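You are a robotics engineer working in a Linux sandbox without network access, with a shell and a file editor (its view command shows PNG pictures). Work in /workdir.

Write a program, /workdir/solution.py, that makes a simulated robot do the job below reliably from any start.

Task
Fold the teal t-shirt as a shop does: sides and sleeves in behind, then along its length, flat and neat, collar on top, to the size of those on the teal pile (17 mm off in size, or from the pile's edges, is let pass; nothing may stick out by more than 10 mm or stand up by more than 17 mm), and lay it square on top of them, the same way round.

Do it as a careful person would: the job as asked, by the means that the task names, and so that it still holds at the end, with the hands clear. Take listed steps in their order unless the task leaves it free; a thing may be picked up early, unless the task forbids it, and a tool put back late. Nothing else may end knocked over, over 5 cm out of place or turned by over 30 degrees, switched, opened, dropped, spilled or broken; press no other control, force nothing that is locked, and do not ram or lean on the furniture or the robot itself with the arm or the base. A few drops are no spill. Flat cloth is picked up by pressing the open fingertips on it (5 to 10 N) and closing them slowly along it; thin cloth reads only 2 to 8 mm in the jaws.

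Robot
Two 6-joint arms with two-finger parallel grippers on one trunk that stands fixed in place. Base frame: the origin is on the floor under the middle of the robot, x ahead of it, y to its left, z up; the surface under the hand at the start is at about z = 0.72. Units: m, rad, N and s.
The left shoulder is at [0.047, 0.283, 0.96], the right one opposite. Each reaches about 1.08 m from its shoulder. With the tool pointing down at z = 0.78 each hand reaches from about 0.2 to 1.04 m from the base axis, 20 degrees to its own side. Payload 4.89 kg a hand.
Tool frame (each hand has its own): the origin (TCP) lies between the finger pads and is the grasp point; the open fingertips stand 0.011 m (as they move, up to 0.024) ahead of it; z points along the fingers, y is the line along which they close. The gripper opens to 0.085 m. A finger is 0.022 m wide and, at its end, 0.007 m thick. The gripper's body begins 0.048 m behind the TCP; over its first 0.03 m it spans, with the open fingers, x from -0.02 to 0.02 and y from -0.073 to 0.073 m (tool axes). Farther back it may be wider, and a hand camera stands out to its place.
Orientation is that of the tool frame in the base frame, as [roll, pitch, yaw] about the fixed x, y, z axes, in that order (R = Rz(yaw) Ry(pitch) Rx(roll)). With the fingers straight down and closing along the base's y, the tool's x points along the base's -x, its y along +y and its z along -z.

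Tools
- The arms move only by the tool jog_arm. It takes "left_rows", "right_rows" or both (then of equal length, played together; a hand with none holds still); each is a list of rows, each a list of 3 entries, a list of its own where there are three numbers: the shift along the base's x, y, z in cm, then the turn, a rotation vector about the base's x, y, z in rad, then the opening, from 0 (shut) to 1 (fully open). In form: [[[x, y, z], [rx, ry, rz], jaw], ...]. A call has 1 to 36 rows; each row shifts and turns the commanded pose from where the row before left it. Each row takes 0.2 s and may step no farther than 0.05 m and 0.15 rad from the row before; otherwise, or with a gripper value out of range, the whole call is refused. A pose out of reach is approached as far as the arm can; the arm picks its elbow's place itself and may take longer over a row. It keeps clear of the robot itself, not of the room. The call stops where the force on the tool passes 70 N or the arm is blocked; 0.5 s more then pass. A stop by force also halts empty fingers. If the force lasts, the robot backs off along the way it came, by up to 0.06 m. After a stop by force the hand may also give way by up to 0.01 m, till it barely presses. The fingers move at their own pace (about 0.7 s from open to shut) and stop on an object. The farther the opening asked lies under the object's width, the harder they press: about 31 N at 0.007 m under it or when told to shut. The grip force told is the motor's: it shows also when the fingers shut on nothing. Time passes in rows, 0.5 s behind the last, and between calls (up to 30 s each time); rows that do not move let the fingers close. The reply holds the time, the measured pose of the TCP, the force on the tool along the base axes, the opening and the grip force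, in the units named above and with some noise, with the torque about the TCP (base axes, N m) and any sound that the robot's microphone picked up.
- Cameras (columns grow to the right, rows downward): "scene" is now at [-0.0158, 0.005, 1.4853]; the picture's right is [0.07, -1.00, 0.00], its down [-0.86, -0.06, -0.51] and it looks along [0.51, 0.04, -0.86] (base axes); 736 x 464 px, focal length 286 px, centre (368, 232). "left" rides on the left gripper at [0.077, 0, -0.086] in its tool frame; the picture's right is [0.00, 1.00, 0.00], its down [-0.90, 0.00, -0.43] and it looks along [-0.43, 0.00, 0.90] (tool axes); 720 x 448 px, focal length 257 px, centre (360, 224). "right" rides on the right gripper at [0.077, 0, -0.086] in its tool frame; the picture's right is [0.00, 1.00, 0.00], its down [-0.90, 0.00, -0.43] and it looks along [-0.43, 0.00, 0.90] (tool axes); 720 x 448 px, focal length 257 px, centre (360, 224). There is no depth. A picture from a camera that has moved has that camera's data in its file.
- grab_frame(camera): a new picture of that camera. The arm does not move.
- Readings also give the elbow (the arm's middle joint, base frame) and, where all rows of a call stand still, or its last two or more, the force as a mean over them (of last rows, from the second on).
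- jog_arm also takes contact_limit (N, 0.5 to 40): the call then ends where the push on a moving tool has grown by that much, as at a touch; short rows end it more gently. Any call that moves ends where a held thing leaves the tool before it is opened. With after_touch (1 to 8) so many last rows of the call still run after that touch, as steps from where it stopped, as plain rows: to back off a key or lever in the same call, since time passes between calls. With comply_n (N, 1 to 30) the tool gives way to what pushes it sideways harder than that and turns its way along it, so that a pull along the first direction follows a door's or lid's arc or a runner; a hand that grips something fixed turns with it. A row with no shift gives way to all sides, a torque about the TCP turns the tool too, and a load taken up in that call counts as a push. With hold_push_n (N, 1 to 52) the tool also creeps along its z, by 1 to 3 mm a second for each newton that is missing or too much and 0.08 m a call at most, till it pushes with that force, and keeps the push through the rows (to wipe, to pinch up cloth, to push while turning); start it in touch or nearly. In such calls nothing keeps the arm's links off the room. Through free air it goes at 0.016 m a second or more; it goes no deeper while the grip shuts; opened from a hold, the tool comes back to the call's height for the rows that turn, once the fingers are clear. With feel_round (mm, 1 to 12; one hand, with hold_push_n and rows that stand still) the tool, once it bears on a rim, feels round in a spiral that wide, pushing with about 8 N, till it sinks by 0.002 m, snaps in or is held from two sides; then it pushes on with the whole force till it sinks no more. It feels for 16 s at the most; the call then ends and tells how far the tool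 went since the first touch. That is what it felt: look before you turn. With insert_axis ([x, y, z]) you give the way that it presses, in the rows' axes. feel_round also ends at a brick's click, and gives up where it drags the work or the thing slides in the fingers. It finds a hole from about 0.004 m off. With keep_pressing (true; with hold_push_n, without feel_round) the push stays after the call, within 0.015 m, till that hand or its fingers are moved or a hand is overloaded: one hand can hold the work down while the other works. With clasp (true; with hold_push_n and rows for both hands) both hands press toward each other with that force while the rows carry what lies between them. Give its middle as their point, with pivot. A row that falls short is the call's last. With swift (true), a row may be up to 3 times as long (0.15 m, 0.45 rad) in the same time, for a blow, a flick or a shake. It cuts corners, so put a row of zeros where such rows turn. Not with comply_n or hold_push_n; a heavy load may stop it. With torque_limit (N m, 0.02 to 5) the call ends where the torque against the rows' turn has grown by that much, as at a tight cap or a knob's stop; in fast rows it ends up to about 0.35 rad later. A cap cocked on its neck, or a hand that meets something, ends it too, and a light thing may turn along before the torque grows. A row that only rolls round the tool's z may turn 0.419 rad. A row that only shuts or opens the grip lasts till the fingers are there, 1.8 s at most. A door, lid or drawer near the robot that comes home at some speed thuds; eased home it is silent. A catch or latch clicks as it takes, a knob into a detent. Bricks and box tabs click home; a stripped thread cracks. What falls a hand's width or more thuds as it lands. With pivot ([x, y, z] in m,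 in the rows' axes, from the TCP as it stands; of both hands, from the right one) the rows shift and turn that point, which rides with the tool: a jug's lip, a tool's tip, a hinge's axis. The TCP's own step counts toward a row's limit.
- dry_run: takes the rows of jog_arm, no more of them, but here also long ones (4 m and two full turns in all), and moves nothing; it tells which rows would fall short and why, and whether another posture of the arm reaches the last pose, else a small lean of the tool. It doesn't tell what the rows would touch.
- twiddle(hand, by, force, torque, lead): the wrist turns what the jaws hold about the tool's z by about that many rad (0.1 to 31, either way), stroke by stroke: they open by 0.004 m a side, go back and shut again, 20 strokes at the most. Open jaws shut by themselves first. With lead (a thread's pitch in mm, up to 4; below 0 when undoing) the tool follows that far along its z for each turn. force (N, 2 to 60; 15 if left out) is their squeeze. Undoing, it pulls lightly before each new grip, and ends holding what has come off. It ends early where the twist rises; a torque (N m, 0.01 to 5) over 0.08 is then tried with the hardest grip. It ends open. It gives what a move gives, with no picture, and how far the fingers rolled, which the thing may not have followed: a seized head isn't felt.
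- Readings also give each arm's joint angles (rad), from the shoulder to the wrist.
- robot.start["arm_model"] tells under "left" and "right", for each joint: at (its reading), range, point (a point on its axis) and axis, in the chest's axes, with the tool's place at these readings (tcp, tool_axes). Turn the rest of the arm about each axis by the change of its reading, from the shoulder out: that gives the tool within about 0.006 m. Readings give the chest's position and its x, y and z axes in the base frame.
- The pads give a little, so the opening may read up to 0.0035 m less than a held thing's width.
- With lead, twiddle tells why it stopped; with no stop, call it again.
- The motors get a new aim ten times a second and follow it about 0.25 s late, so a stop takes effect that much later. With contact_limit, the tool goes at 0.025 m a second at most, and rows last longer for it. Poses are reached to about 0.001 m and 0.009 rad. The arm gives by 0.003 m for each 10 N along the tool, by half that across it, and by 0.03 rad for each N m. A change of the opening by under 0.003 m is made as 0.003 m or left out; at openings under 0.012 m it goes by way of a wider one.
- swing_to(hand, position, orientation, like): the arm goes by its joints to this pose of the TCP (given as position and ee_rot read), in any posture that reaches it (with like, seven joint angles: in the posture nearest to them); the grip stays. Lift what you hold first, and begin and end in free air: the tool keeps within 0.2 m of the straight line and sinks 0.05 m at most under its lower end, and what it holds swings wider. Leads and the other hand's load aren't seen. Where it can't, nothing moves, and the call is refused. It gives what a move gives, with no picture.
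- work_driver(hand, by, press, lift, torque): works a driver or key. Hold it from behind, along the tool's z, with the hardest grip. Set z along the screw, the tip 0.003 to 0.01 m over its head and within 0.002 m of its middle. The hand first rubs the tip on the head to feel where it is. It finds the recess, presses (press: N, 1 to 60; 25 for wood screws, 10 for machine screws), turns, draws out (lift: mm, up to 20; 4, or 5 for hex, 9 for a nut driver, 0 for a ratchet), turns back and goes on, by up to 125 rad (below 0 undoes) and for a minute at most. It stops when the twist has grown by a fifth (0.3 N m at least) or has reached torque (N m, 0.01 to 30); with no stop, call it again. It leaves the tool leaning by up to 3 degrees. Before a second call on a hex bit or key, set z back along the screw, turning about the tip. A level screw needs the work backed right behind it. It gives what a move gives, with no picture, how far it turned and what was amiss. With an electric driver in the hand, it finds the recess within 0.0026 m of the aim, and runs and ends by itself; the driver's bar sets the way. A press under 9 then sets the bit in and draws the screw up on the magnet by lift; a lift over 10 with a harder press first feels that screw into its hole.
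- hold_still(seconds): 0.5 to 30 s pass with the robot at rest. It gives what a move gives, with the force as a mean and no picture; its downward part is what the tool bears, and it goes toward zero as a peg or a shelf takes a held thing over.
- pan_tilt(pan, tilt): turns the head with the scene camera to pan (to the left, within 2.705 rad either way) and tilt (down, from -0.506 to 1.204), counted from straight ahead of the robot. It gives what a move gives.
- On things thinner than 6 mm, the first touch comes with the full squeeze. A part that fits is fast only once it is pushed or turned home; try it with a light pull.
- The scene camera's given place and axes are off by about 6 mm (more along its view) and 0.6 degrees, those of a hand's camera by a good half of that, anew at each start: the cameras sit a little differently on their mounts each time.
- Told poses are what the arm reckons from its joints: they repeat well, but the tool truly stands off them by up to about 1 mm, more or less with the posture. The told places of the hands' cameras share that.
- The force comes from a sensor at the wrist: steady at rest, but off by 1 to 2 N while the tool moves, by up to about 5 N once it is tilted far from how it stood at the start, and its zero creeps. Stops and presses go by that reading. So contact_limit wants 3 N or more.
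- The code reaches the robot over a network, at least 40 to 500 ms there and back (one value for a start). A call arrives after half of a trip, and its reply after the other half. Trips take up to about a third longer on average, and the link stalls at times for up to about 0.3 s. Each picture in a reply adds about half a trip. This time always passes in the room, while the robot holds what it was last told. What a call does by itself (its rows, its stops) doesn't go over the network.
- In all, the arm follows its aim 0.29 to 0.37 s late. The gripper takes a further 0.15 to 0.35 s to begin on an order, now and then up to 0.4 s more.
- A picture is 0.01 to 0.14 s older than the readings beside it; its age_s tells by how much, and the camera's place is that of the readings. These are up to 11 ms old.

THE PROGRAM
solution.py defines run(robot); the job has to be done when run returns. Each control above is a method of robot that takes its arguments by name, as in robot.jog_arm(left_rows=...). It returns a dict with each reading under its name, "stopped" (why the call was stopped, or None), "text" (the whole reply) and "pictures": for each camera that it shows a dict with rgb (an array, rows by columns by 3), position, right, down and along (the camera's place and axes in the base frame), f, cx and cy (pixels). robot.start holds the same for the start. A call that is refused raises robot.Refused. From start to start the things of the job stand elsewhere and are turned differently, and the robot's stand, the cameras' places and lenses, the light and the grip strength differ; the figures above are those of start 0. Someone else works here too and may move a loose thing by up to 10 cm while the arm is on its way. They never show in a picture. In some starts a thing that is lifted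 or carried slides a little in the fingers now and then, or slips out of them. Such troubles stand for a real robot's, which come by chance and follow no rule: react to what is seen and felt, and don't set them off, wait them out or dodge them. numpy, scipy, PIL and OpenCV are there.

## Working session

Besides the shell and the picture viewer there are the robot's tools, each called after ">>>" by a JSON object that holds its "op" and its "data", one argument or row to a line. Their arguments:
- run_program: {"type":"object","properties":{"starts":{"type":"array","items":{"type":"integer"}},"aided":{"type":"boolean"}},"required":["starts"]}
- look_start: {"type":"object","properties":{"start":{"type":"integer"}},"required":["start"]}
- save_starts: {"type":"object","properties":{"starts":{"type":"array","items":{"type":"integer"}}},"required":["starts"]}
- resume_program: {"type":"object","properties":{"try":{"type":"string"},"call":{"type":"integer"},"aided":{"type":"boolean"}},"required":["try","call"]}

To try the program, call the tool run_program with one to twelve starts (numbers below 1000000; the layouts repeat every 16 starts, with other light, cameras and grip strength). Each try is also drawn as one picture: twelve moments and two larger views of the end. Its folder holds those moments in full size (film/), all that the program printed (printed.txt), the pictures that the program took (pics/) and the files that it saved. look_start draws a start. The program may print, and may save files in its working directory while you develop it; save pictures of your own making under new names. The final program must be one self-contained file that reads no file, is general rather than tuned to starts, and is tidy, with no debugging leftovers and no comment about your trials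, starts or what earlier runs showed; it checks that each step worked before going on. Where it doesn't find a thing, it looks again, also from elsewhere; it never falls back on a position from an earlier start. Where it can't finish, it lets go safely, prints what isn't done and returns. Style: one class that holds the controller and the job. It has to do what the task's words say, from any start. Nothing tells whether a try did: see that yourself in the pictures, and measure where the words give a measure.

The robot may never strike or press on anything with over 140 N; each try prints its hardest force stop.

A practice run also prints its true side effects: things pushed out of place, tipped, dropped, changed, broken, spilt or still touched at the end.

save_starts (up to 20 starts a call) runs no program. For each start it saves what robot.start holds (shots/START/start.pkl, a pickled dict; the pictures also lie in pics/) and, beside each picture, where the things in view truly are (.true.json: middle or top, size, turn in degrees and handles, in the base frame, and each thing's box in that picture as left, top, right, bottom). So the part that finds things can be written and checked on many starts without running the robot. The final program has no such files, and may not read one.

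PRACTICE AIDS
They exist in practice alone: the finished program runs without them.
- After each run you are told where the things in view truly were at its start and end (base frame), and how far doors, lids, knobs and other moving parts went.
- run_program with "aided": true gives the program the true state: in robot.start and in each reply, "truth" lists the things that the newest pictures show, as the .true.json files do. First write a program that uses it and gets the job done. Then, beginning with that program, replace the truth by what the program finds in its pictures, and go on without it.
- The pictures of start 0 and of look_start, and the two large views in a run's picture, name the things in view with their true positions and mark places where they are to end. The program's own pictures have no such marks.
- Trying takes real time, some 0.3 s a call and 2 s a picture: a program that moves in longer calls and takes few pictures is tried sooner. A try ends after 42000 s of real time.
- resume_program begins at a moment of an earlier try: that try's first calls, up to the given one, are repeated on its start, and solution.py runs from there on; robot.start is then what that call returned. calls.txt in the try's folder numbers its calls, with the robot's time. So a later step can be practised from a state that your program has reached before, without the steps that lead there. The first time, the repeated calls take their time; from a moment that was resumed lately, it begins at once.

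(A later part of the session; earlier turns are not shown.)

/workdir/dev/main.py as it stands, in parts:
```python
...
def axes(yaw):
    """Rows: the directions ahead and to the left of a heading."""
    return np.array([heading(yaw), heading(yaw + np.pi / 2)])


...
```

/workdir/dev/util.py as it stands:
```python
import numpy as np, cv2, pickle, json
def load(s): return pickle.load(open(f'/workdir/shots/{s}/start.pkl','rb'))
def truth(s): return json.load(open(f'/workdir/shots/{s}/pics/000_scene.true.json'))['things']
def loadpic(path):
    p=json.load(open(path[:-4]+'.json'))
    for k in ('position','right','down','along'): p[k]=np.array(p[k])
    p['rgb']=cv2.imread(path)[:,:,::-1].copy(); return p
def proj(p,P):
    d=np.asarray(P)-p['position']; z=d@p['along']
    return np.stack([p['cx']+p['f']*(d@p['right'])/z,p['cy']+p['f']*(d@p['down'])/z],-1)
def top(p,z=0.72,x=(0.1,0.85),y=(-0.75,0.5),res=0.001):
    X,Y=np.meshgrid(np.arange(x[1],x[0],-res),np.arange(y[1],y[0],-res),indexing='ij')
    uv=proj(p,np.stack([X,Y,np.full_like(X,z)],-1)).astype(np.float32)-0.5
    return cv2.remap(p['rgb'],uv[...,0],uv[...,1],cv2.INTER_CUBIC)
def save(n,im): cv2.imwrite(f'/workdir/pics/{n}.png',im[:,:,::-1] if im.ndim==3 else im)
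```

```bash
cd /workdir; cut -c1-260 runs/029_start2/printed.txt | head -150; cat shots/0/pics/*scene*.true.json
```

```text
PAR {}
#1 jog_arm experiment/survey t=2.5 real=3  | l [0.4794, 0.36, 1.0099] F[0.2, -1.2, 0.6] g0.0851 0.0 | r [0.4798, -0.3595, 1.0112] F[0.3, 0.4, -0.1] g0.0851 0.1
#2 jog_arm survey/feel_height t=5.4 real=6  | l [0.3682, 0.2193, 0.7677] F[0.2, -0.5, 0.1] g0.03 0.0
#3 jog_arm survey/feel_height t=8.5 real=9 stopped in row 12 (left hand): the force on the tool changed by as much as was asked; the commanded pose now lies on the row's line, as far along as the tool got | l [0.3689, 0.2196, 0.7438] F[0.4, -0.6, 0.6] g0.03 0.
#4 jog_arm survey/feel_height t=9.9 real=10  | l [0.3684, 0.2196, 0.8683] F[0.3, -0.5, -0.1] g0.03 0.0
#5 jog_arm survey/measure_shirt t=12.6 real=12  | l [0.4368, 0.1633, 1.0812] F[0.2, -0.7, 0.3] g0.0848 0.2 | r [0.4371, -0.1556, 1.0816] F[-0.1, -0.2, 0.0] g0.0851 0.0
#6 grab_frame survey/measure_shirt t=None real=14 
   TRUE {'centre': [0.482, 0.011, 0.722], 'corners': [[0.63, -0.224, 0.723], [0.562, 0.276, 0.723], [0.23, 0.144, 0.722], [0.275, -0.186, 0.722]], 'top_z': 0.728, 'own_corners': [[0.275, -0.186, 0.722], [0.23, 0.144, 0.722], [0.562, 0.276, 0.723], [0.63, -0.22
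#7 grab_frame survey/measure_shirt t=None real=15 
   TRUE {'centre': [0.482, 0.011, 0.722], 'corners': [[0.63, -0.224, 0.723], [0.562, 0.276, 0.723], [0.23, 0.144, 0.722], [0.275, -0.186, 0.722]], 'top_z': 0.728, 'own_corners': [[0.275, -0.186, 0.722], [0.23, 0.144, 0.722], [0.562, 0.276, 0.723], [0.63, -0.22
#8 jog_arm survey/measure_shirt t=18.4 real=20  | l [0.5069, 0.1537, 1.0412] F[-0.6, -0.3, 0.0] g0.0848 0.0 | r [0.5076, -0.1458, 1.0414] F[-0.3, 0.2, 0.0] g0.0851 0.1
#9 grab_frame survey/measure_shirt t=None real=21 
   TRUE {'centre': [0.482, 0.011, 0.722], 'corners': [[0.63, -0.224, 0.723], [0.562, 0.276, 0.723], [0.23, 0.144, 0.722], [0.275, -0.186, 0.722]], 'top_z': 0.728, 'own_corners': [[0.275, -0.186, 0.722], [0.23, 0.144, 0.722], [0.562, 0.276, 0.723], [0.63, -0.22
#10 grab_frame survey/measure_shirt t=None real=23 
   TRUE {'centre': [0.482, 0.011, 0.722], 'corners': [[0.63, -0.224, 0.723], [0.562, 0.276, 0.723], [0.23, 0.144, 0.722], [0.275, -0.186, 0.722]], 'top_z': 0.728, 'own_corners': [[0.275, -0.186, 0.722], [0.23, 0.144, 0.722], [0.562, 0.276, 0.723], [0.63, -0.22
#11 jog_arm survey/measure_shirt t=22.3 real=25  | l [0.4664, 0.143, 0.9213] F[0.2, -0.2, 0.4] g0.0848 0.0 | r [0.4673, -0.1359, 0.9219] F[0.0, -0.3, -0.1] g0.0851 0.1
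#12 grab_frame survey/measure_shirt t=None real=26 
   TRUE {'centre': [0.482, 0.011, 0.722], 'corners': [[0.63, -0.224, 0.723], [0.562, 0.276, 0.723], [0.23, 0.144, 0.722], [0.275, -0.186, 0.722]], 'top_z': 0.728, 'own_corners': [[0.275, -0.186, 0.722], [0.23, 0.144, 0.722], [0.562, 0.276, 0.723], [0.63, -0.22
#13 grab_frame survey/measure_shirt t=None real=27 
   TRUE {'centre': [0.482, 0.011, 0.722], 'corners': [[0.63, -0.224, 0.723], [0.562, 0.276, 0.723], [0.23, 0.144, 0.722], [0.275, -0.186, 0.722]], 'top_z': 0.728, 'own_corners': [[0.275, -0.186, 0.722], [0.23, 0.144, 0.722], [0.562, 0.276, 0.723], [0.63, -0.22
#14 jog_arm measure_pile/look_down t=28.6 real=37  | l [0.4796, 0.3611, 1.0107] F[0.3, 0.2, -0.1] g0.0848 0.2 | r [0.3774, -0.3069, 1.0916] F[-0.3, -0.3, -0.2] g0.0851 0.0
#15 grab_frame measure_pile/look_down t=None real=38 
   TRUE {'centre': [0.482, 0.011, 0.722], 'corners': [[0.63, -0.224, 0.723], [0.562, 0.276, 0.723], [0.23, 0.144, 0.722], [0.275, -0.186, 0.722]], 'top_z': 0.728, 'own_corners': [[0.275, -0.186, 0.722], [0.23, 0.144, 0.722], [0.562, 0.276, 0.723], [0.63, -0.22
#16 jog_arm measure_pile/look_down t=30.2 real=39  | l [0.4801, 0.3598, 1.0118] F[0.6, -0.4, -0.1] g0.0848 0.0 | r [0.3832, -0.277, 1.0907] F[-0.7, -1.0, -0.1] g0.0851 0.1
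#17 grab_frame measure_pile/look_down t=None real=40 
   TRUE {'centre': [0.482, 0.011, 0.722], 'corners': [[0.63, -0.224, 0.723], [0.562, 0.276, 0.723], [0.23, 0.144, 0.722], [0.275, -0.186, 0.722]], 'top_z': 0.728, 'own_corners': [[0.275, -0.186, 0.722], [0.23, 0.144, 0.722], [0.562, 0.276, 0.723], [0.63, -0.22
#18 jog_arm survey/feel_height t=33.2 real=42  | r [0.3354, -0.2759, 0.8343] F[-0.2, 0.0, 0.1] g0.0297 0.2
#19 jog_arm survey/feel_height t=38.3 real=65 stopped in row 22 (right hand): the force on the tool changed by as much as was asked; the commanded pose now lies on the row's line, as far along as the tool got | r [0.3354, -0.2755, 0.7846] F[0.0, -0.3, -0.4] g0
#20 jog_arm survey/feel_height t=39.9 real=67  | r [0.3341, -0.2755, 0.9336] F[0.2, -0.2, -0.5] g0.0297 0.0
#21 jog_arm measure_pile/look_down t=42.0 real=69  | l [0.4801, 0.3598, 1.0118] F[0.3, -0.4, 0.1] g0.0848 0.1 | r [0.3827, -0.2755, 1.0907] F[-0.8, -0.6, -0.3] g0.0851 0.1
#22 grab_frame measure_pile/look_down t=None real=69 
   TRUE {'centre': [0.482, 0.011, 0.722], 'corners': [[0.63, -0.224, 0.723], [0.562, 0.276, 0.723], [0.23, 0.144, 0.722], [0.275, -0.186, 0.722]], 'top_z': 0.728, 'own_corners': [[0.275, -0.186, 0.722], [0.23, 0.144, 0.722], [0.562, 0.276, 0.723], [0.63, -0.22
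#23 jog_arm experiment/survey t=44.4 real=71  | l [0.4801, 0.3599, 1.0113] F[0.3, 0.0, 0.7] g0.0848 0.0 | r [0.4799, -0.3602, 1.0115] F[0.2, 0.4, -0.4] g0.0851 0.1
KEEP survey 23 [ 0.2508 -0.0218] 0.13627029783149017
#24 jog_arm make_room/slide t=50.4 real=90  | l [0.5501, 0.2115, 0.7459] F[0.3, -0.3, 1.3] g0.0399 0.1 | r [0.2937, 0.1101, 0.7457] F[0.2, -0.4, 0.6] g0.0393 0.0
#25 jog_arm make_room/slide t=52.1 real=156  | l [0.5503, 0.2589, 0.7449] F[0.6, -1.9, 3.8] g0.0399 0.1 | r [0.2936, 0.1575, 0.7448] F[0.6, -1.6, 4.4] g0.0396 0.0
#26 jog_arm make_room/slide t=57.7 real=186  | l [0.4802, 0.3607, 1.0115] F[0.2, -0.3, 0.0] g0.0832 0.0 | r [0.4792, -0.362, 1.011] F[0.2, 0.5, -0.3] g0.0851 0.0
M expected [0.2508 0.0251] 0.13627029783149017
#27 jog_arm slide/measure_shirt t=60.5 real=189  | l [0.445, 0.2165, 1.0818] F[0.0, -0.1, -0.1] g0.0832 0.0 | r [0.4446, -0.106, 1.0812] F[0.0, -0.3, -0.6] g0.0851 0.1
#28 grab_frame slide/measure_shirt t=None real=190 
   TRUE {'centre': [0.482, 0.058, 0.722], 'corners': [[0.629, -0.178, 0.722], [0.562, 0.323, 0.722], [0.23, 0.192, 0.722], [0.274, -0.138, 0.722]], 'top_z': 0.727, 'own_corners': [[0.274, -0.138, 0.722], [0.23, 0.192, 0.722], [0.562, 0.323, 0.722], [0.629, -0.
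#29 grab_frame slide/measure_shirt t=None real=191 
   TRUE {'centre': [0.482, 0.058, 0.722], 'corners': [[0.629, -0.178, 0.722], [0.562, 0.323, 0.722], [0.23, 0.192, 0.722], [0.274, -0.138, 0.722]], 'top_z': 0.727, 'own_corners': [[0.274, -0.138, 0.722], [0.23, 0.192, 0.722], [0.562, 0.323, 0.722], [0.629, -0.
#30 jog_arm slide/measure_shirt t=66.3 real=195  | l [0.5153, 0.2063, 1.0411] F[-0.2, -0.6, 0.1] g0.0832 0.2 | r [0.5147, -0.0958, 1.0413] F[-0.1, -0.3, 0.0] g0.0851 0.1
#31 grab_frame slide/measure_shirt t=None real=197 
   TRUE {'centre': [0.482, 0.058, 0.722], 'corners': [[0.629, -0.178, 0.722], [0.562, 0.323, 0.722], [0.23, 0.192, 0.722], [0.274, -0.138, 0.722]], 'top_z': 0.727, 'own_corners': [[0.274, -0.138, 0.722], [0.23, 0.192, 0.722], [0.562, 0.323, 0.722], [0.629, -0.
#32 grab_frame slide/measure_shirt t=None real=198 
   TRUE {'centre': [0.482, 0.058, 0.722], 'corners': [[0.629, -0.178, 0.722], [0.562, 0.323, 0.722], [0.23, 0.192, 0.722], [0.274, -0.138, 0.722]], 'top_z': 0.727, 'own_corners': [[0.274, -0.138, 0.722], [0.23, 0.192, 0.722], [0.562, 0.323, 0.722], [0.629, -0.
#33 jog_arm slide/measure_shirt t=70.2 real=200  | l [0.4749, 0.1962, 0.921] F[-0.4, 0.0, 0.5] g0.0832 0.1 | r [0.4745, -0.086, 0.9209] F[0.3, -0.1, 0.2] g0.0851 0.1
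#34 grab_frame slide/measure_shirt t=None real=201 
   TRUE {'centre': [0.482, 0.058, 0.722], 'corners': [[0.629, -0.178, 0.722], [0.562, 0.323, 0.722], [0.23, 0.192, 0.722], [0.274, -0.138, 0.722]], 'top_z': 0.727, 'own_corners': [[0.274, -0.138, 0.722], [0.23, 0.192, 0.722], [0.562, 0.323, 0.722], [0.629, -0.
#35 grab_frame slide/measure_shirt t=None real=202 
   TRUE {'centre': [0.482, 0.058, 0.722], 'corners': [[0.629, -0.178, 0.722], [0.562, 0.323, 0.722], [0.23, 0.192, 0.722], [0.274, -0.138, 0.722]], 'top_z': 0.727, 'own_corners': [[0.274, -0.138, 0.722], [0.23, 0.192, 0.722], [0.562, 0.323, 0.722], [0.629, -0.
M got [0.2502 0.026 ] 0.1319157192688842
#36 jog_arm make_room/slide t=74.1 real=205  | l [0.4797, 0.3603, 1.0109] F[0.0, -0.6, 0.3] g0.0832 0.0 | r [0.4794, -0.3621, 1.0112] F[0.0, 0.0, -0.1] g0.0851 0.0
#37 jog_arm fold_side/pinch t=80.0 real=222  | l [0.5379, 0.3044, 0.7454] F[-0.4, -0.8, 0.6] g0.0429 0.0 | r [0.2732, 0.1836, 0.7449] F[0.0, 0.2, 0.8] g0.0422 0.3
#38 jog_arm fold_side/pinch t=82.6 real=298  | l [0.5509, 0.2895, 0.7465] F[-1.9, 1.1, 7.0] g0.0026 38.1 | r [0.2764, 0.1656, 0.7462] F[0.4, 2.0, 6.0] g0.0033 37.9
#39 dry_run turn_over/falling_short t=None real=303 
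M lean {'right': 0.7, 'left': 0.7}
#40 jog_arm fold_side/turn_over t=87.3 real=444  | l [0.5777, 0.0205, 0.7488] F[1.0, -0.6, 1.7] g0.0026 38.2 | r [0.2939, 0.0395, 0.7476] F[0.3, 1.8, 2.0] g0.0033 37.5
#41 jog_arm fold_side/turn_over t=90.9 real=498  | l [0.5695, 0.0022, 0.8944] F[0.1, -0.7, -0.6] g0.0215 0.0 | r [0.2965, 0.0195, 0.8933] F[0.2, 0.1, -0.8] g0.0221 0.0
#42 jog_arm fold_side/rest t=95.8 real=502  | l [0.4793, 0.3602, 1.0111] F[0.3, -0.4, 0.3] g0.0851 0.1 | r [0.4808, -0.3617, 1.0106] F[0.1, 0.4, -0.3] g0.0851 0.1
#43 jog_arm measure_first_fold/look_down t=99.2 real=504  | l [0.4796, 0.3605, 1.0108] F[0.1, -0.1, 0.3] g0.0851 0.0 | r [0.472, 0.0758, 1.0895] F[0.6, -0.4, -0.9] g0.0851 0.0
#44 grab_frame measure_first_fold/look_down t=None real=505 
   TRUE {'centre': [0.484, 0.025, 0.725], 'corners': [[0.627, -0.173, 0.722], [0.664, 0.167, 0.73], [0.24, 0.102, 0.731], [0.272, -0.134, 0.722]], 'top_z': 0.745, 'own_corners': [[0.272, -0.134, 0.722], [0.258, 0.029, 0.731], [0.601, 0.022, 0.729], [0.627, -0.
M half [-0.0019 -0.0006] -0.0019711626813435357 0.0002734469288539068 [-0.0056 -0.0015] 0.0028528960127098962
#45 jog_arm measure_first_fold/rest t=102.8 real=507  | l [0.4796, 0.3603, 1.0107] F[-0.3, -0.4, -0.7] g0.0851 0.1 | r [0.4793, -0.3597, 1.0123] F[0.2, 0.5, -0.4] g0.0851 0.0
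#46 jog_arm fold_side/pinch t=108.3 real=519  | l [0.313, -0.1183, 0.7452] F[0.2, -0.5, 0.7] g0.0432 0.1 | r [0.5969, -0.1634, 0.7457] F[0.0, 0.1, 0.0] g0.0429 0.1
#47 jog_arm fold_side/pinch t=110.9 real=570  | l [0.3098, -0.0999, 0.7465] F[0.6, -2.9, 7.2] g0.0036 37.3 | r [0.6055, -0.1471, 0.7461] F[-1.0, -2.3, 7.3] g0.0023 37.8
#48 dry_run turn_over/falling_short t=None real=574 
M lean {'left': np.float64(0.6500000000000012), 'right': 0.7}
#49 jog_arm fold_side/turn_over t=115.8 real=753  | l [0.2951, 0.0157, 0.7494] F[-0.1, -1.4, -1.4] g0.0033 37.9 | r [0.5619, 0.1185, 0.7559] F[3.5, 0.0, -0.9] g0.002 38.2
#50 jog_arm fold_side/turn_over t=119.5 real=804  | l [0.292, 0.0364, 0.8941] F[-0.1, -0.5, -0.1] g0.0224 0.1 | r [0.5502, 0.1334, 0.9024] F[-0.1, 0.1, -0.5] g0.0221 0.1
#51 jog_arm fold_side/rest t=123.9 real=807  | l [0.4798, 0.3608, 1.0105] F[0.0, -0.2, 0.0] g0.0848 0.1 | r [0.4785, -0.3601, 1.0111] F[0.2, 0.3, -0.7] g0.0851 0.0
KEEP strip 51 [0.2484 0.0252] 0.12994455658754067
#52 jog_arm measure_strip/look_down t=127.5 real=810  | l [0.479, 0.3608, 1.0108] F[0.1, -0.4, -0.2] g0.0848 0.0 | r [0.4653, 0.1027, 1.0702] F[0.6, -0.6, -0.8] g0.0851 0.1
#53 grab_frame measure_strip/look_down t=None real=810 
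   TRUE {'centre': [0.478, 0.056, 0.727], 'corners': [[0.685, 0.001, 0.724], [0.665, 0.162, 0.729], [0.241, 0.106, 0.731], [0.261, -0.053, 0.722]], 'top_z': 0.747, 'own_corners': [[0.257, 0.012, 0.738], [0.256, 0.032, 0.73], [0.595, 0.018, 0.732], [0.582, 0.12
M strip Box(centre=array([0.4676, 0.0538]), yaw=np.float64(0.1289392148734776), length=np.float64(0.4547408872792345), width=np.float64(0.17180274382337768))
#54 jog_arm fold_length/pinch t=131.7 real=823  | l [0.247, 0.0902, 0.7469] F[0.3, -0.2, 0.3] g0.0449 0.3 | r [0.2643, -0.0384, 0.7471] F[0.1, 0.1, 0.9] g0.0446 0.1
#55 jog_arm fold_length/pinch t=134.2 real=877  | l [0.2664, 0.0935, 0.7474] F[-2.6, -1.3, 6.1] g0.0063 4.9 | r [0.2842, -0.0353, 0.7473] F[-2.4, -0.1, 7.6] g0.0059 6.5
#56 jog_arm experiment/fold_length t=137.2 real=929  | l [0.2949, 0.0976, 0.8897] F[-0.6, -0.5, 0.0] g0.0036 37.3 | r [0.3123, -0.032, 0.8898] F[0.1, 0.5, -0.1] g0.0053 4.1
#57 grab_frame experiment/fold_length t=None real=932 
   TRUE {'centre': [0.389, 0.043, 0.753], 'corners': [[0.567, -0.019, 0.724], [0.55, 0.142, 0.729], [0.293, 0.118, 0.725], [0.297, -0.049, 0.755]], 'top_z': 0.889, 'own_corners': [[0.309, 0.014, 0.888], [0.312, 0.042, 0.883], [0.478, 0.0, 0.732], [0.466, 0.11,
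#58 grab_frame experiment/fold_length t=None real=936 
   TRUE {'centre': [0.389, 0.043, 0.753], 'corners': [[0.567, -0.019, 0.724], [0.55, 0.142, 0.729], [0.293, 0.118, 0.725], [0.297, -0.049, 0.755]], 'top_z': 0.889, 'own_corners': [[0.309, 0.014, 0.888], [0.312, 0.042, 0.883], [0.478, 0.0, 0.732], [0.466, 0.11,
M pulled [-0.1172  0.004 ] -0.01646344933259246 0.0015097636669584961
#59 dry_run turn_over/falling_short t=None real=940 
M lean {'left': np.float64(0.5350399648120407), 'right': np.float64(0.5350399648120407)}
#60 jog_arm fold_length/turn_over t=141.4 real=989  | l [0.5443, 0.1256, 0.7607] F[-0.3, -1.6, 0.3] g0.0036 37.9 | r [0.5582, -0.0032, 0.7609] F[-0.9, -1.5, 0.3] g0.0036 37.8
#61 jog_arm fold_length/turn_over t=145.0 real=1015  | l [0.5671, 0.1285, 0.9042] F[-0.6, -0.6, 0.0] g0.0264 0.1 | r [0.5816, -0.0009, 0.9046] F[0.3, -0.1, -0.6] g0.0257 0.1
#62 jog_arm measure_packet/look_down t=149.0 real=1017  | l [0.4811, 0.3593, 1.0111] F[0.0, -0.6, 0.3] g0.0851 0.1 | r [0.5112, 0.0507, 1.0307] F[-0.2, -0.4, -0.2] g0.0851 0.1
#63 grab_frame measure_packet/look_down t=None real=1018 
   TRUE {'centre': [0.459, 0.05, 0.733], 'corners': [[0.57, -0.024, 0.729], [0.555, 0.144, 0.726], [0.349, 0.122, 0.732], [0.38, -0.042, 0.727]], 'top_z': 0.756, 'own_corners': [[0.569, 0.045, 0.724], [0.559, 0.076, 0.724], [0.489, -0.001, 0.728], [0.475, 0.11
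M packet Box(centre=array([0.4687, 0.0497]), yaw=np.float64(0.09993724799357961), length=np.float64(0.22683698154711385), width=np.float64(0.1753750853471237))
KEEP packet 63 [0.1254 0.0135] 0.11247576554088513
#64 jog_arm experiment/turn_round t=154.4 real=1036  | r [0.4687, 0.0493, 0.7459] F[-0.1, -0.1, 1.2] g0.0795 0.6
#65 jog_arm experiment/turn_round t=161.2 real=1190  | r [0.4691, 0.0497, 0.7425] F[-0.1, 0.8, 3.9] g0.0795 1.7
#66 jog_arm experiment/turn_round t=162.6 real=1210  | r [0.4684, 0.0489, 0.8456] F[0.2, -0.1, -0.5] g0.0792 0.1
#67 jog_arm measure_packet/look_down t=166.6 real=1212  | l [0.4803, 0.3601, 1.0115] F[-0.2, -0.1, 0.4] g0.0851 0.1 | r [0.5162, 0.0497, 1.0306] F[-0.8, -0.6, -0.1] g0.0851 0.0
#68 grab_frame measure_packet/look_down t=None real=1213 
   TRUE {'centre': [0.478, 0.046, 0.732], 'corners': [[0.578, -0.038, 0.733], [0.567, 0.126, 0.728], [0.377, 0.134, 0.729], [0.372, -0.035, 0.727]], 'top_z': 0.759, 'own_corners': [[0.371, 0.066, 0.724], [0.376, 0.035, 0.724], [0.455, 0.101, 0.729], [0.454, -0
M packet Box(centre=array([0.469 , 0.0444]), yaw=np.float64(3.0969372296534647), length=np.float64(0.23156282818814178), width=np.float64(0.17498399219112015))
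#69 jog_arm measure_pile/look_down t=169.8 real=1214  | l [0.4802, 0.3599, 1.0116] F[-0.2, -0.3, 0.2] g0.0851 0.1 | r [0.3824, -0.2763, 1.0911] F[-0.8, -0.3, -0.1] g0.0851 0.0
#70 grab_frame measure_pile/look_down t=None real=1215 
   TRUE {'centre': [0.478, 0.046, 0.732], 'corners': [[0.578, -0.038, 0.733], [0.567, 0.126, 0.728], [0.377, 0.134, 0.729], [0.372, -0.035, 0.727]], 'top_z': 0.759, 'own_corners': [[0.371, 0.066, 0.724], [0.376, 0.035, 0.724], [0.455, 0.101, 0.729], [0.454, -0
#71 jog_arm experiment/rest t=172.4 real=1216  | l [0.4803, 0.3602, 1.0115] F[-0.5, -0.3, 0.3] g0.0851 0.1 | r [0.4802, -0.3604, 1.0117] F[-0.1, 0.5, -0.2] g0.0851 0.1
KEEP spun 71 [0.1254 0.0135] 0.11247576554088513
M plan 0.0 [-0.3  0.  -0.3  0. ] [0.24 0.   0.4  0.  ] 0.00046863668338420483
#72 jog_arm lay_on_pile/pinch t=178.1 real=1234  | l [0.581, 0.1089, 0.749] F[0.0, -0.8, 1.2] g0.0492 0.9 | r [0.5753, -0.03, 0.7487] F[-0.7, -0.3, 0.6] g0.0488 0.1
#73 jog_arm lay_on_pile/pinch t=181.0 real=1300  | l [0.5594, 0.1098, 0.7513] F[1.7, -1.0, 6.9] g0.0076 11.3 | r [0.5535, -0.0297, 0.7503] F[1.7, 0.7, 6.8] g0.0059 23.3
#74 jog_arm experiment/lay_on_pile t=184.6 real=1372  | l [0.4056, 0.1175, 1.0181] F[-0.2, -0.8, -0.1] g0.0063 7.2 | r [0.3996, -0.0228, 1.0175] F[0.0, 0.3, -0.9] g0.0056 23.2
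#75 grab_frame experiment/lay_on_pile t=None real=1375 
   TRUE {'centre': [0.398, 0.049, 0.908], 'corners': [[0.423, 0.127, 0.917], [0.365, 0.131, 0.819], [0.348, -0.024, 0.826], [0.409, -0.029, 0.953]], 'top_z': 1.014, 'own_corners': [[0.384, 0.075, 0.808], [0.386, 0.027, 0.81], [0.409, 0.095, 0.864], [0.393, -0.
#76 grab_frame experiment/lay_on_pile t=None real=1378 
   TRUE {'centre': [0.399, 0.049, 0.908], 'corners': [[0.423, 0.127, 0.917], [0.367, 0.131, 0.819], [0.35, -0.024, 0.825], [0.41, -0.029, 0.953]], 'top_z': 1.014, 'own_corners': [[0.387, 0.075, 0.808], [0.389, 0.027, 0.81], [0.411, 0.095, 0.864], [0.394, -0.01
#77 jog_arm experiment/lay_on_pile t=189.2 real=1449  | l [0.4614, -0.2002, 1.0171] F[0.3, -0.6, -0.2] g0.0063 6.5 | r [0.4655, -0.341, 1.0169] F[1.5, 1.8, -0.3] g0.0053 37.8
#78 jog_arm experiment/lay_on_pile t=193.8 real=1552  | l [0.2596, -0.2067, 0.7995] F[-0.2, -2.2, 4.6] g0.0063 7.1 | r [0.2697, -0.3467, 0.7975] F[-0.3, -0.7, 2.8] g0.0053 38.4
#79 grab_frame experiment/lay_on_pile t=None real=1557 
   TRUE {'centre': [0.333, -0.274, 0.775], 'corners': [[0.437, -0.371, 0.764], [0.446, -0.189, 0.765], [0.248, -0.191, 0.775], [0.248, -0.35, 0.763]], 'top_z': 0.795, 'own_corners': [[0.427, -0.238, 0.77], [0.419, -0.3, 0.766], [0.384, -0.227, 0.781], [0.371, 
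#80 grab_frame experiment/lay_on_pile t=None real=1567 
   TRUE {'centre': [0.333, -0.274, 0.775], 'corners': [[0.437, -0.371, 0.764], [0.446, -0.189, 0.765], [0.248, -0.191, 0.775], [0.248, -0.35, 0.763]], 'top_z': 0.795, 'own_corners': [[0.427, -0.238, 0.77], [0.419, -0.3, 0.766], [0.384, -0.227, 0.781], [0.371, 
#81 jog_arm experiment/lay_on_pile t=198.8 real=1635  | l [0.3264, -0.1061, 0.9075] F[-0.1, -1.1, 0.6] g0.0347 0.1 | r [0.3377, -0.3276, 0.9084] F[-1.2, -0.9, 0.2] g0.0356 0.1
#82 jog_arm experiment/rest t=202.2 real=1637  | l [0.4787, 0.3606, 1.0109] F[-0.4, -0.4, 0.1] g0.0848 0.0 | r [0.4783, -0.361, 1.0103] F[-0.3, 0.0, -0.3] g0.0848 0.0
KEEP laid 82 [0.1254 0.0135] 0.11247576554088513
#83 jog_arm measure_packet/look_down t=204.7 real=1639  | l [0.4784, 0.3604, 1.0109] F[0.0, -0.3, -0.2] g0.0848 0.1 | r [0.3811, -0.2753, 1.0306] F[-0.3, -1.1, 0.0] g0.0848 0.0
#84 grab_frame measure_packet/look_down t=None real=1640 
   TRUE {'centre': [0.33, -0.274, 0.775], 'corners': [[0.436, -0.371, 0.764], [0.443, -0.189, 0.765], [0.236, -0.192, 0.783], [0.234, -0.354, 0.784]], 'top_z': 0.795, 'own_corners': [[0.427, -0.238, 0.77], [0.419, -0.3, 0.766], [0.383, -0.227, 0.781], [0.371, 
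M final Box(centre=array([ 0.3408, -0.2761]), yaw=np.float64(-0.038062514010992476), length=np.float64(0.23273280619801162), width=np.float64(0.18433003465330966)) Box(centre=array([ 0.3352, -0.274 ]), yaw=np.float64(0.03152327589702297), length=np.float64(0.2
#85 jog_arm corner_views/look_down t=207.0 real=1641  | l [0.4803, 0.3602, 1.0111] F[0.1, -0.7, -0.2] g0.0848 0.1 | r [0.4845, -0.1756, 1.0001] F[-0.6, -0.8, -0.1] g0.0848 0.0
#86 grab_frame corner_views/look_down t=None real=1642 
   TRUE {'centre': [0.33, -0.274, 0.775], 'corners': [[0.436, -0.371, 0.764], [0.443, -0.189, 0.765], [0.236, -0.192, 0.783], [0.234, -0.354, 0.784]], 'top_z': 0.795, 'own_corners': [[0.427, -0.238, 0.77], [0.419, -0.3, 0.766], [0.383, -0.227, 0.781], [0.371, 
#87 jog_arm corner_views/look_down t=209.3 real=1643  | l [0.4801, 0.3601, 1.0112] F[-0.3, -0.6, -0.1] g0.0848 0.0 | r [0.4911, -0.3658, 1.0012] F[-0.8, -0.5, -0.1] g0.0848 0.1
#88 grab_frame corner_views/look_down t=None real=1644 
   TRUE {'centre': [0.33, -0.274, 0.775], 'corners': [[0.436, -0.371, 0.764], [0.443, -0.189, 0.765], [0.236, -0.192, 0.783], [0.234, -0.354, 0.784]], 'top_z': 0.795, 'own_corners': [[0.427, -0.238, 0.77], [0.419, -0.3, 0.766], [0.383, -0.227, 0.781], [0.371, 
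#89 jog_arm corner_views/look_down t=211.7 real=1646  | l [0.4795, 0.3592, 1.0113] F[-0.4, -0.6, -0.3] g0.0848 0.1 | r [0.2977, -0.3665, 1.0013] F[-0.4, -0.7, 0.3] g0.0848 0.1
#90 grab_frame corner_views/look_down t=None real=1646 
   TRUE {'centre': [0.33, -0.274, 0.775], 'corners': [[0.436, -0.371, 0.764], [0.443, -0.189, 0.765], [0.236, -0.192, 0.783], [0.234, -0.354, 0.784]], 'top_z': 0.795, 'own_corners': [[0.427, -0.238, 0.77], [0.419, -0.3, 0.766], [0.383, -0.227, 0.781], [0.371, 
#91 jog_arm corner_views/look_down t=214.1 real=1647  | l [0.4798, 0.3603, 1.0111] F[-0.4, -0.4, 0.3] g0.0848 0.1 | r [0.2976, -0.1879, 1.0012] F[-0.9, -0.7, 0.3] g0.0848 0.0
#92 grab_frame corner_views/look_down t=None real=1648 
   TRUE {'centre': [0.33, -0.274, 0.775], 'corners': [[0.436, -0.371, 0.764], [0.443, -0.189, 0.765], [0.236, -0.192, 0.783], [0.234, -0.354, 0.784]], 'top_z': 0.795, 'own_corners': [[0.427, -0.238, 0.77], [0.419, -0.3, 0.766], [0.383, -0.227, 0.781], [0.371, 
#93 jog_arm experiment/rest t=216.9 real=1650  | l [0.4802, 0.3603, 1.011] F[0.2, -0.6, -0.4] g0.0848 0.0 | r [0.4806, -0.3608, 1.0111] F[0.0, 0.6, 0.1] g0.0848 0.0
                                                                                                                                                                                                                                                                    
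{"time_s": 0.0, "things": [{"name": "teal t-shirt", "centre": [0.498, -0.064, 0.722], "corners": [[0.622, 0.184, 0.723], [0.273, 0.11, 0.722], [0.261, -0.223, 0.722], [0.604, -0.32, 0.723]], "top_z": 0.728, "own_corners": [[0.261, -0.223, 0.722], [0.273, 0.11, 0.722], [0.622, 0.184, 0.723], [0.604, -0.32, 0.723]], "lies_open": 1.0, "neck": [0.701, -0.071, 0.722], "box": [330, 168, 483, 294]}, {"name": "folded teal t-shirt", "centre": [0.375, -0.444, 0.751], "size": [0.189, 0.229, 0.021], "yaw": -118.0, "tilt": 0, "foot_top_z": [0.741, 0.762], "box": [497, 222, 577, 297]}, {"name": "folded teal t-shirt", "centre": [0.368, -0.446, 0.73], "size": [0.189, 0.229, 0.021], "yaw": -121.0, "tilt": 0, "foot_top_z": [0.718, 0.742], "box": [495, 255, 537, 301]}]}
```

View /workdir/pics/t.png

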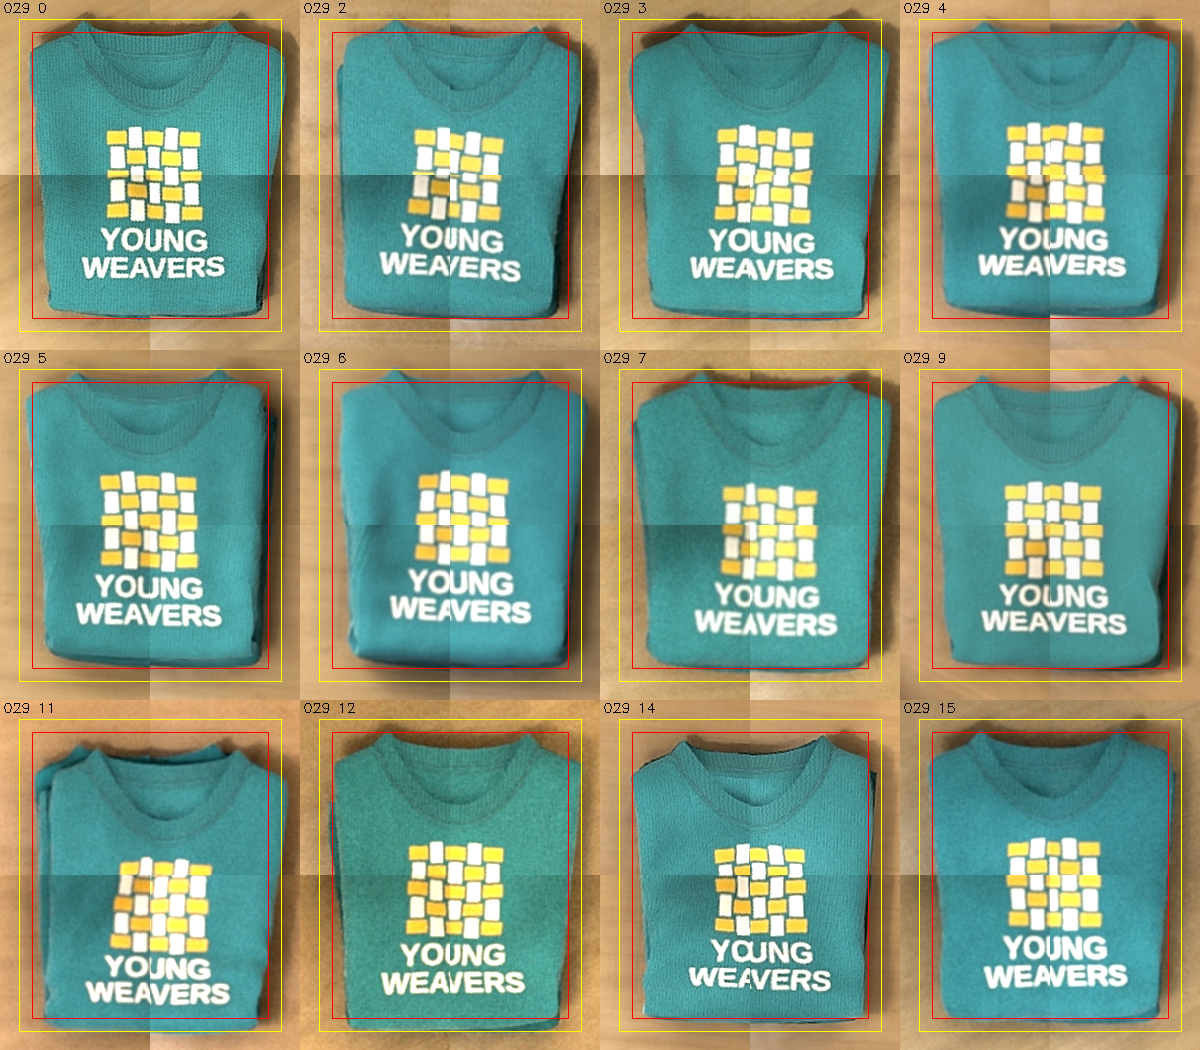

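```bash
cd /workdir; ls runs/029_start2 runs/029_start2/pics runs/029_start2/film; cat dev/mont.py dev/pick.py
```

```text
runs/029_start2:
calls.txt
film
film.png
pics
printed.txt
solution.py
state_laid.pkl
state_packet.pkl
state_spun.pkl
state_strip.pkl
state_survey.pkl

runs/029_start2/film:
00_0s.png
01_13s.png
02_38s.png
03_50s.png
04_74s.png
05_87s.png
06_108s.png
07_124s.png
08_149s.png
09_170s.png
10_205s.png
11_217s.png

runs/029_start2/pics:
000_left.json
000_left.png
000_right.json
000_right.png
000_scene.json
000_scene.png
008_left.json
008_left.png
009_right.json
009_right.png
012_left.json
012_left.png
013_right.json
013_right.png
015_left.json
015_left.png
016_right.json
016_right.png
019_right.json
019_right.png
021_right.json
021_right.png
027_right.json
027_right.png
036_left.json
036_left.png
037_right.json
037_right.png
040_left.json
040_left.png
041_right.json
041_right.png
043_left.json
043_left.png
044_right.json
044_right.png
057_right.json
057_right.png
070_right.json
070_right.png
075_left.json
075_left.png
076_right.json
076_right.png
083_right.json
083_right.png
089_right.json
089_right.png
092_right.json
092_right.png
098_left.json
098_left.png
099_right.json
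099_right.png
103_left.json
103_left.png
104_right.json
104_right.png
109_right.json
109_right.png
111_right.json
111_right.png
113_right.json
113_right.png
115_right.json
115_right.png
117_right.json
117_right.png
import sys,cv2,numpy as np,glob
# mont.py cols scale files...
cols=int(sys.argv[1]); sc=float(sys.argv[2]); fs=sys.argv[3:]
ims=[]
for f in fs:
    im=cv2.imread(f); im=cv2.resize(im,(int(720*sc),int(448*sc)),interpolation=cv2.INTER_AREA)
    cv2.putText(im,f.split('/')[-1],(4,14),0,0.45,(0,0,255),1); ims.append(im)
while len(ims)%cols: ims.append(ims[0]*0)
cv2.imwrite('/workdir/pics/m.png',np.vstack([np.hstack(ims[i:i+cols]) for i in range(0,len(ims),cols)]))
# pick.py run name idx... : prints the files of pictures taken in a function
import sys,glob
d='/workdir/runs/'+sys.argv[1]
L=[l for l in open(d+'/printed.txt') if ' grab_frame ' in l]; F=sorted(glob.glob(d+'/pics/*.png'))[-len(L):]
m=[f for l,f in zip(L,F) if sys.argv[2] in l]
print(' '.join(m[int(i)] for i in sys.argv[3:]) if len(sys.argv)>3 else ' '.join(m))
```

```bash
cd /workdir/dev; cat > t10.py <<'E'
import sys,glob,re,pickle
from util import *
from main import axes
for d in sorted(glob.glob('/workdir/runs/029*'),key=lambda d:int(re.findall(r'start(\d+)',d)[0])):
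    k=int(d.split('start')[-1]); T=truth(k); t,b=T[1],T[2]; yaw=np.radians(t['yaw']+90)
    o=[]
    for tag in('survey','spun'):
        st=pickle.load(open(d+f'/state_{tag}.pkl','rb')); c,y,l,w=st['pile']
        o.append('%s dyaw %.1f  %.0fx%.0f'%(((c-t['centre'][:2])@axes(yaw).T*1e3).round(1),np.degrees(y-yaw),l*1e3,w*1e3))
    print(k,t['centre'],t['yaw']+90,'lower',((np.array(b['centre'][:2])-t['centre'][:2])@axes(yaw).T*1e3).round(0),b['yaw']-t['yaw'],' | '.join(o),round(st['pile_top'],4),round(st['table'],4))
E
python3 t10.py; head -c 1500 e8.py; grep -n "collar" e[1-8].py lib1.py | head
```

```text
0 [0.375, -0.444, 0.751] -28.0 lower [-5. -5.] -3.0 [-1.7 -0.1] dyaw -0.2  226x182 | [-1.9 -0.3] dyaw -0.3  225x183 0.7611 0.7203
2 [0.337, -0.272, 0.751] 2.0 lower [-1. -8.] -3.0 [-1.7 -3.8] dyaw 0.3  226x178 | [-1.9 -1.9] dyaw -0.2  226x183 0.7613 0.7205
3 [0.527, -0.438, 0.751] -24.0 lower [-5. -4.] -3.0 [-0.2 -2.7] dyaw 0.1  226x183 | [-0.3 -2.8] dyaw 0.2  226x183 0.7619 0.7204
4 [0.375, -0.397, 0.751] 3.0 lower [-0. -7.] -3.0 [-1.6  0.5] dyaw -0.1  225x182 | [-1.5  0.1] dyaw 0.2  225x182 0.7599 0.7203
5 [0.5, -0.449, 0.751] 5.0 lower [ 1. -6.] -3.0 [-1.2  0.3] dyaw -0.0  225x181 | [-1.2 -0.1] dyaw -0.0  225x182 0.7614 0.7204
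6 [0.394, -0.455, 0.751] 4.0 lower [ 2. -6.] -2.0 [-1.7 -2.3] dyaw 0.9  224x182 | [-1.5 -2.5] dyaw 0.9  224x182 0.7614 0.72
7 [0.462, -0.446, 0.751] -7.0 lower [ -0. -14.] -2.0 [-1.1 -1.2] dyaw 0.8  225x182 | [-1.1 -1.2] dyaw 0.8  225x182 0.7609 0.7203
9 [0.36, -0.528, 0.751] 28.0 lower [ -3. -11.] -3.0 [-1.9 -1.3] dyaw 0.8  225x182 | [-1.1 -1.8] dyaw 0.8  225x182 0.7617 0.7206
11 [0.469, -0.328, 0.751] -2.0 lower [ -2. -10.] -2.0 [-3.8 -0.5] dyaw 0.7  225x183 | [-3.9 -0.8] dyaw 0.6  225x182 0.7611 0.7199
12 [0.459, -0.457, 0.751] -29.0 lower [-5. -5.] -3.0 [-3.8 -0.5] dyaw -0.2  225x182 | [-4.  -0.2] dyaw -0.2  225x183 0.7609 0.7202
14 [0.502, -0.411, 0.751] 4.0 lower [ 2. -6.] -2.0 [-3.4 -0.6] dyaw 0.8  225x182 | [-3.3 -0.7] dyaw 0.8  225x183 0.7619 0.7199
15 [0.466, -0.547, 0.751] -23.0 lower [-5. -4.] -3.0 [-1.3 -1.1] dyaw -0.2  227x184 | [-1.5 -1.4] dyaw -0.1  227x184 0.7595 0.7204
def experiment(robot, k):
    s = ShirtFolder(robot)
    P = {0: dict(), 1: dict(CARRY_BITE=0.03, RELEASE=0.04), 2: dict(COMB=0.015, PRE=1), 3: dict(LEAN=0.6, RELEASE=0.04, PRE=2), 4: dict(OVER=0.06), 5: dict(LEAN=0.5, OVER=0.06, CARRY_BITE=0.03, RELEASE=0.035),
         9: dict(PRE=2, OVER=0.05), 10: dict(CARRY_BITE=0.05, RELEASE=0.06), 12: dict(PRE=1, CARRY_BITE=0.03, OVER=0.05), 13: dict(COMB=0.0, LAY=0.01), 14: dict(PRE=2, CARRY_BITE=0.024, CARRY_TILT=0.2, RELEASE=0.035), 15: dict(CARRY_TILT=0.3, OVER=0.05)}[k]
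    s.__dict__.update(P); print('PAR', P)
    s.survey(); keep(s, 'survey')
    s.make_room()
    s.fold_side('left')
    off = s.measure_first_fold()
    s.fold_side('right', np.clip(off, -0.01, 0.01)); keep(s, 'strip')
    s.fold_length(); s.measure_pile(s.pile.centre); box = s.measure_packet(s.at(0.34, 0), s.yaw, s.table + 0.008)[0]; print('M packet', box); keep(s, 'packet')
    stereo(s, box.centre, s.table)
    if P.get('PRE'):
        if P['PRE'] == 1: s.pat([box.centre + np.array([0.016 - box.length / 2, v]) @ axes(box.yaw) for v in (-0.042, -0.014, 0.014, 0.042)], box.yaw, 0.075, s.table, 12)
        else: s.pat([box.centre + np.array([0.012 - box.length / 2, v]) @ axes(box.yaw) for v in np.linspace(-0.08, 0.08, 6)], box.yaw + np.pi / 2, 0.006, s.table, 12)
        box = s.measure_packet(box.centre, s.yaw, s.table + 0.008)[0]; print('M patted', box); stereo(s, box.centre, s.table)
    s.lay_on_pile(box); keep(s, 'laid')
    print('M final', s.measure_packete5.py:3:    mode = {7: ('collar', 0.04, 0.08), 5: ('collar', 0.055, 0.08), 15: ('collar', 0.068, 0.08), 2: ('fold', 0.04, 0.15), 23: ('fold', 0.055, 0.12), 39: ('side', 0.04, 0.15), 55: ('side', 0.055, 0.12),
e5.py:4:            71: ('two', 0.04, 'collar'), 87: ('two', 0.05, 'collar'), 103: ('two', 0.04, 'fold'), 119: ('two', 0.045, 'side')}[k]
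e5.py:15:        carry1(s, box, mode[2], False, 0.042, 0.08 if mode[2] == 'collar' else 0.14, 0.3)
e6.py:3:    mode = {0: ('collar', 0.045, 0.08, 0.7, 0), 4: ('collar', 0.06, 0.08, 0.7, 0), 2: ('collar', 0.035, 0.08, 0.9, 0), 3: ('fold', 0.04, 0.15, 0.9, 0), 14: ('fold', 0.03, 0.15, 0.9, 0),
```

```bash
cd /workdir; python3 dev/mont.py 3 0.62 $(python3 dev/pick.py 029_start2 measure_pile -1) $(python3 dev/pick.py 029_start2 lay_on_pile) $(python3 dev/pick.py 029_start2 measure_packet -1) runs/029_start2/film/11_217s.png runs/029_start2/pics/000_scene.png $(python3 dev/pick.py 029_start2 measure_packet -2)
```

```text
(no output)
```

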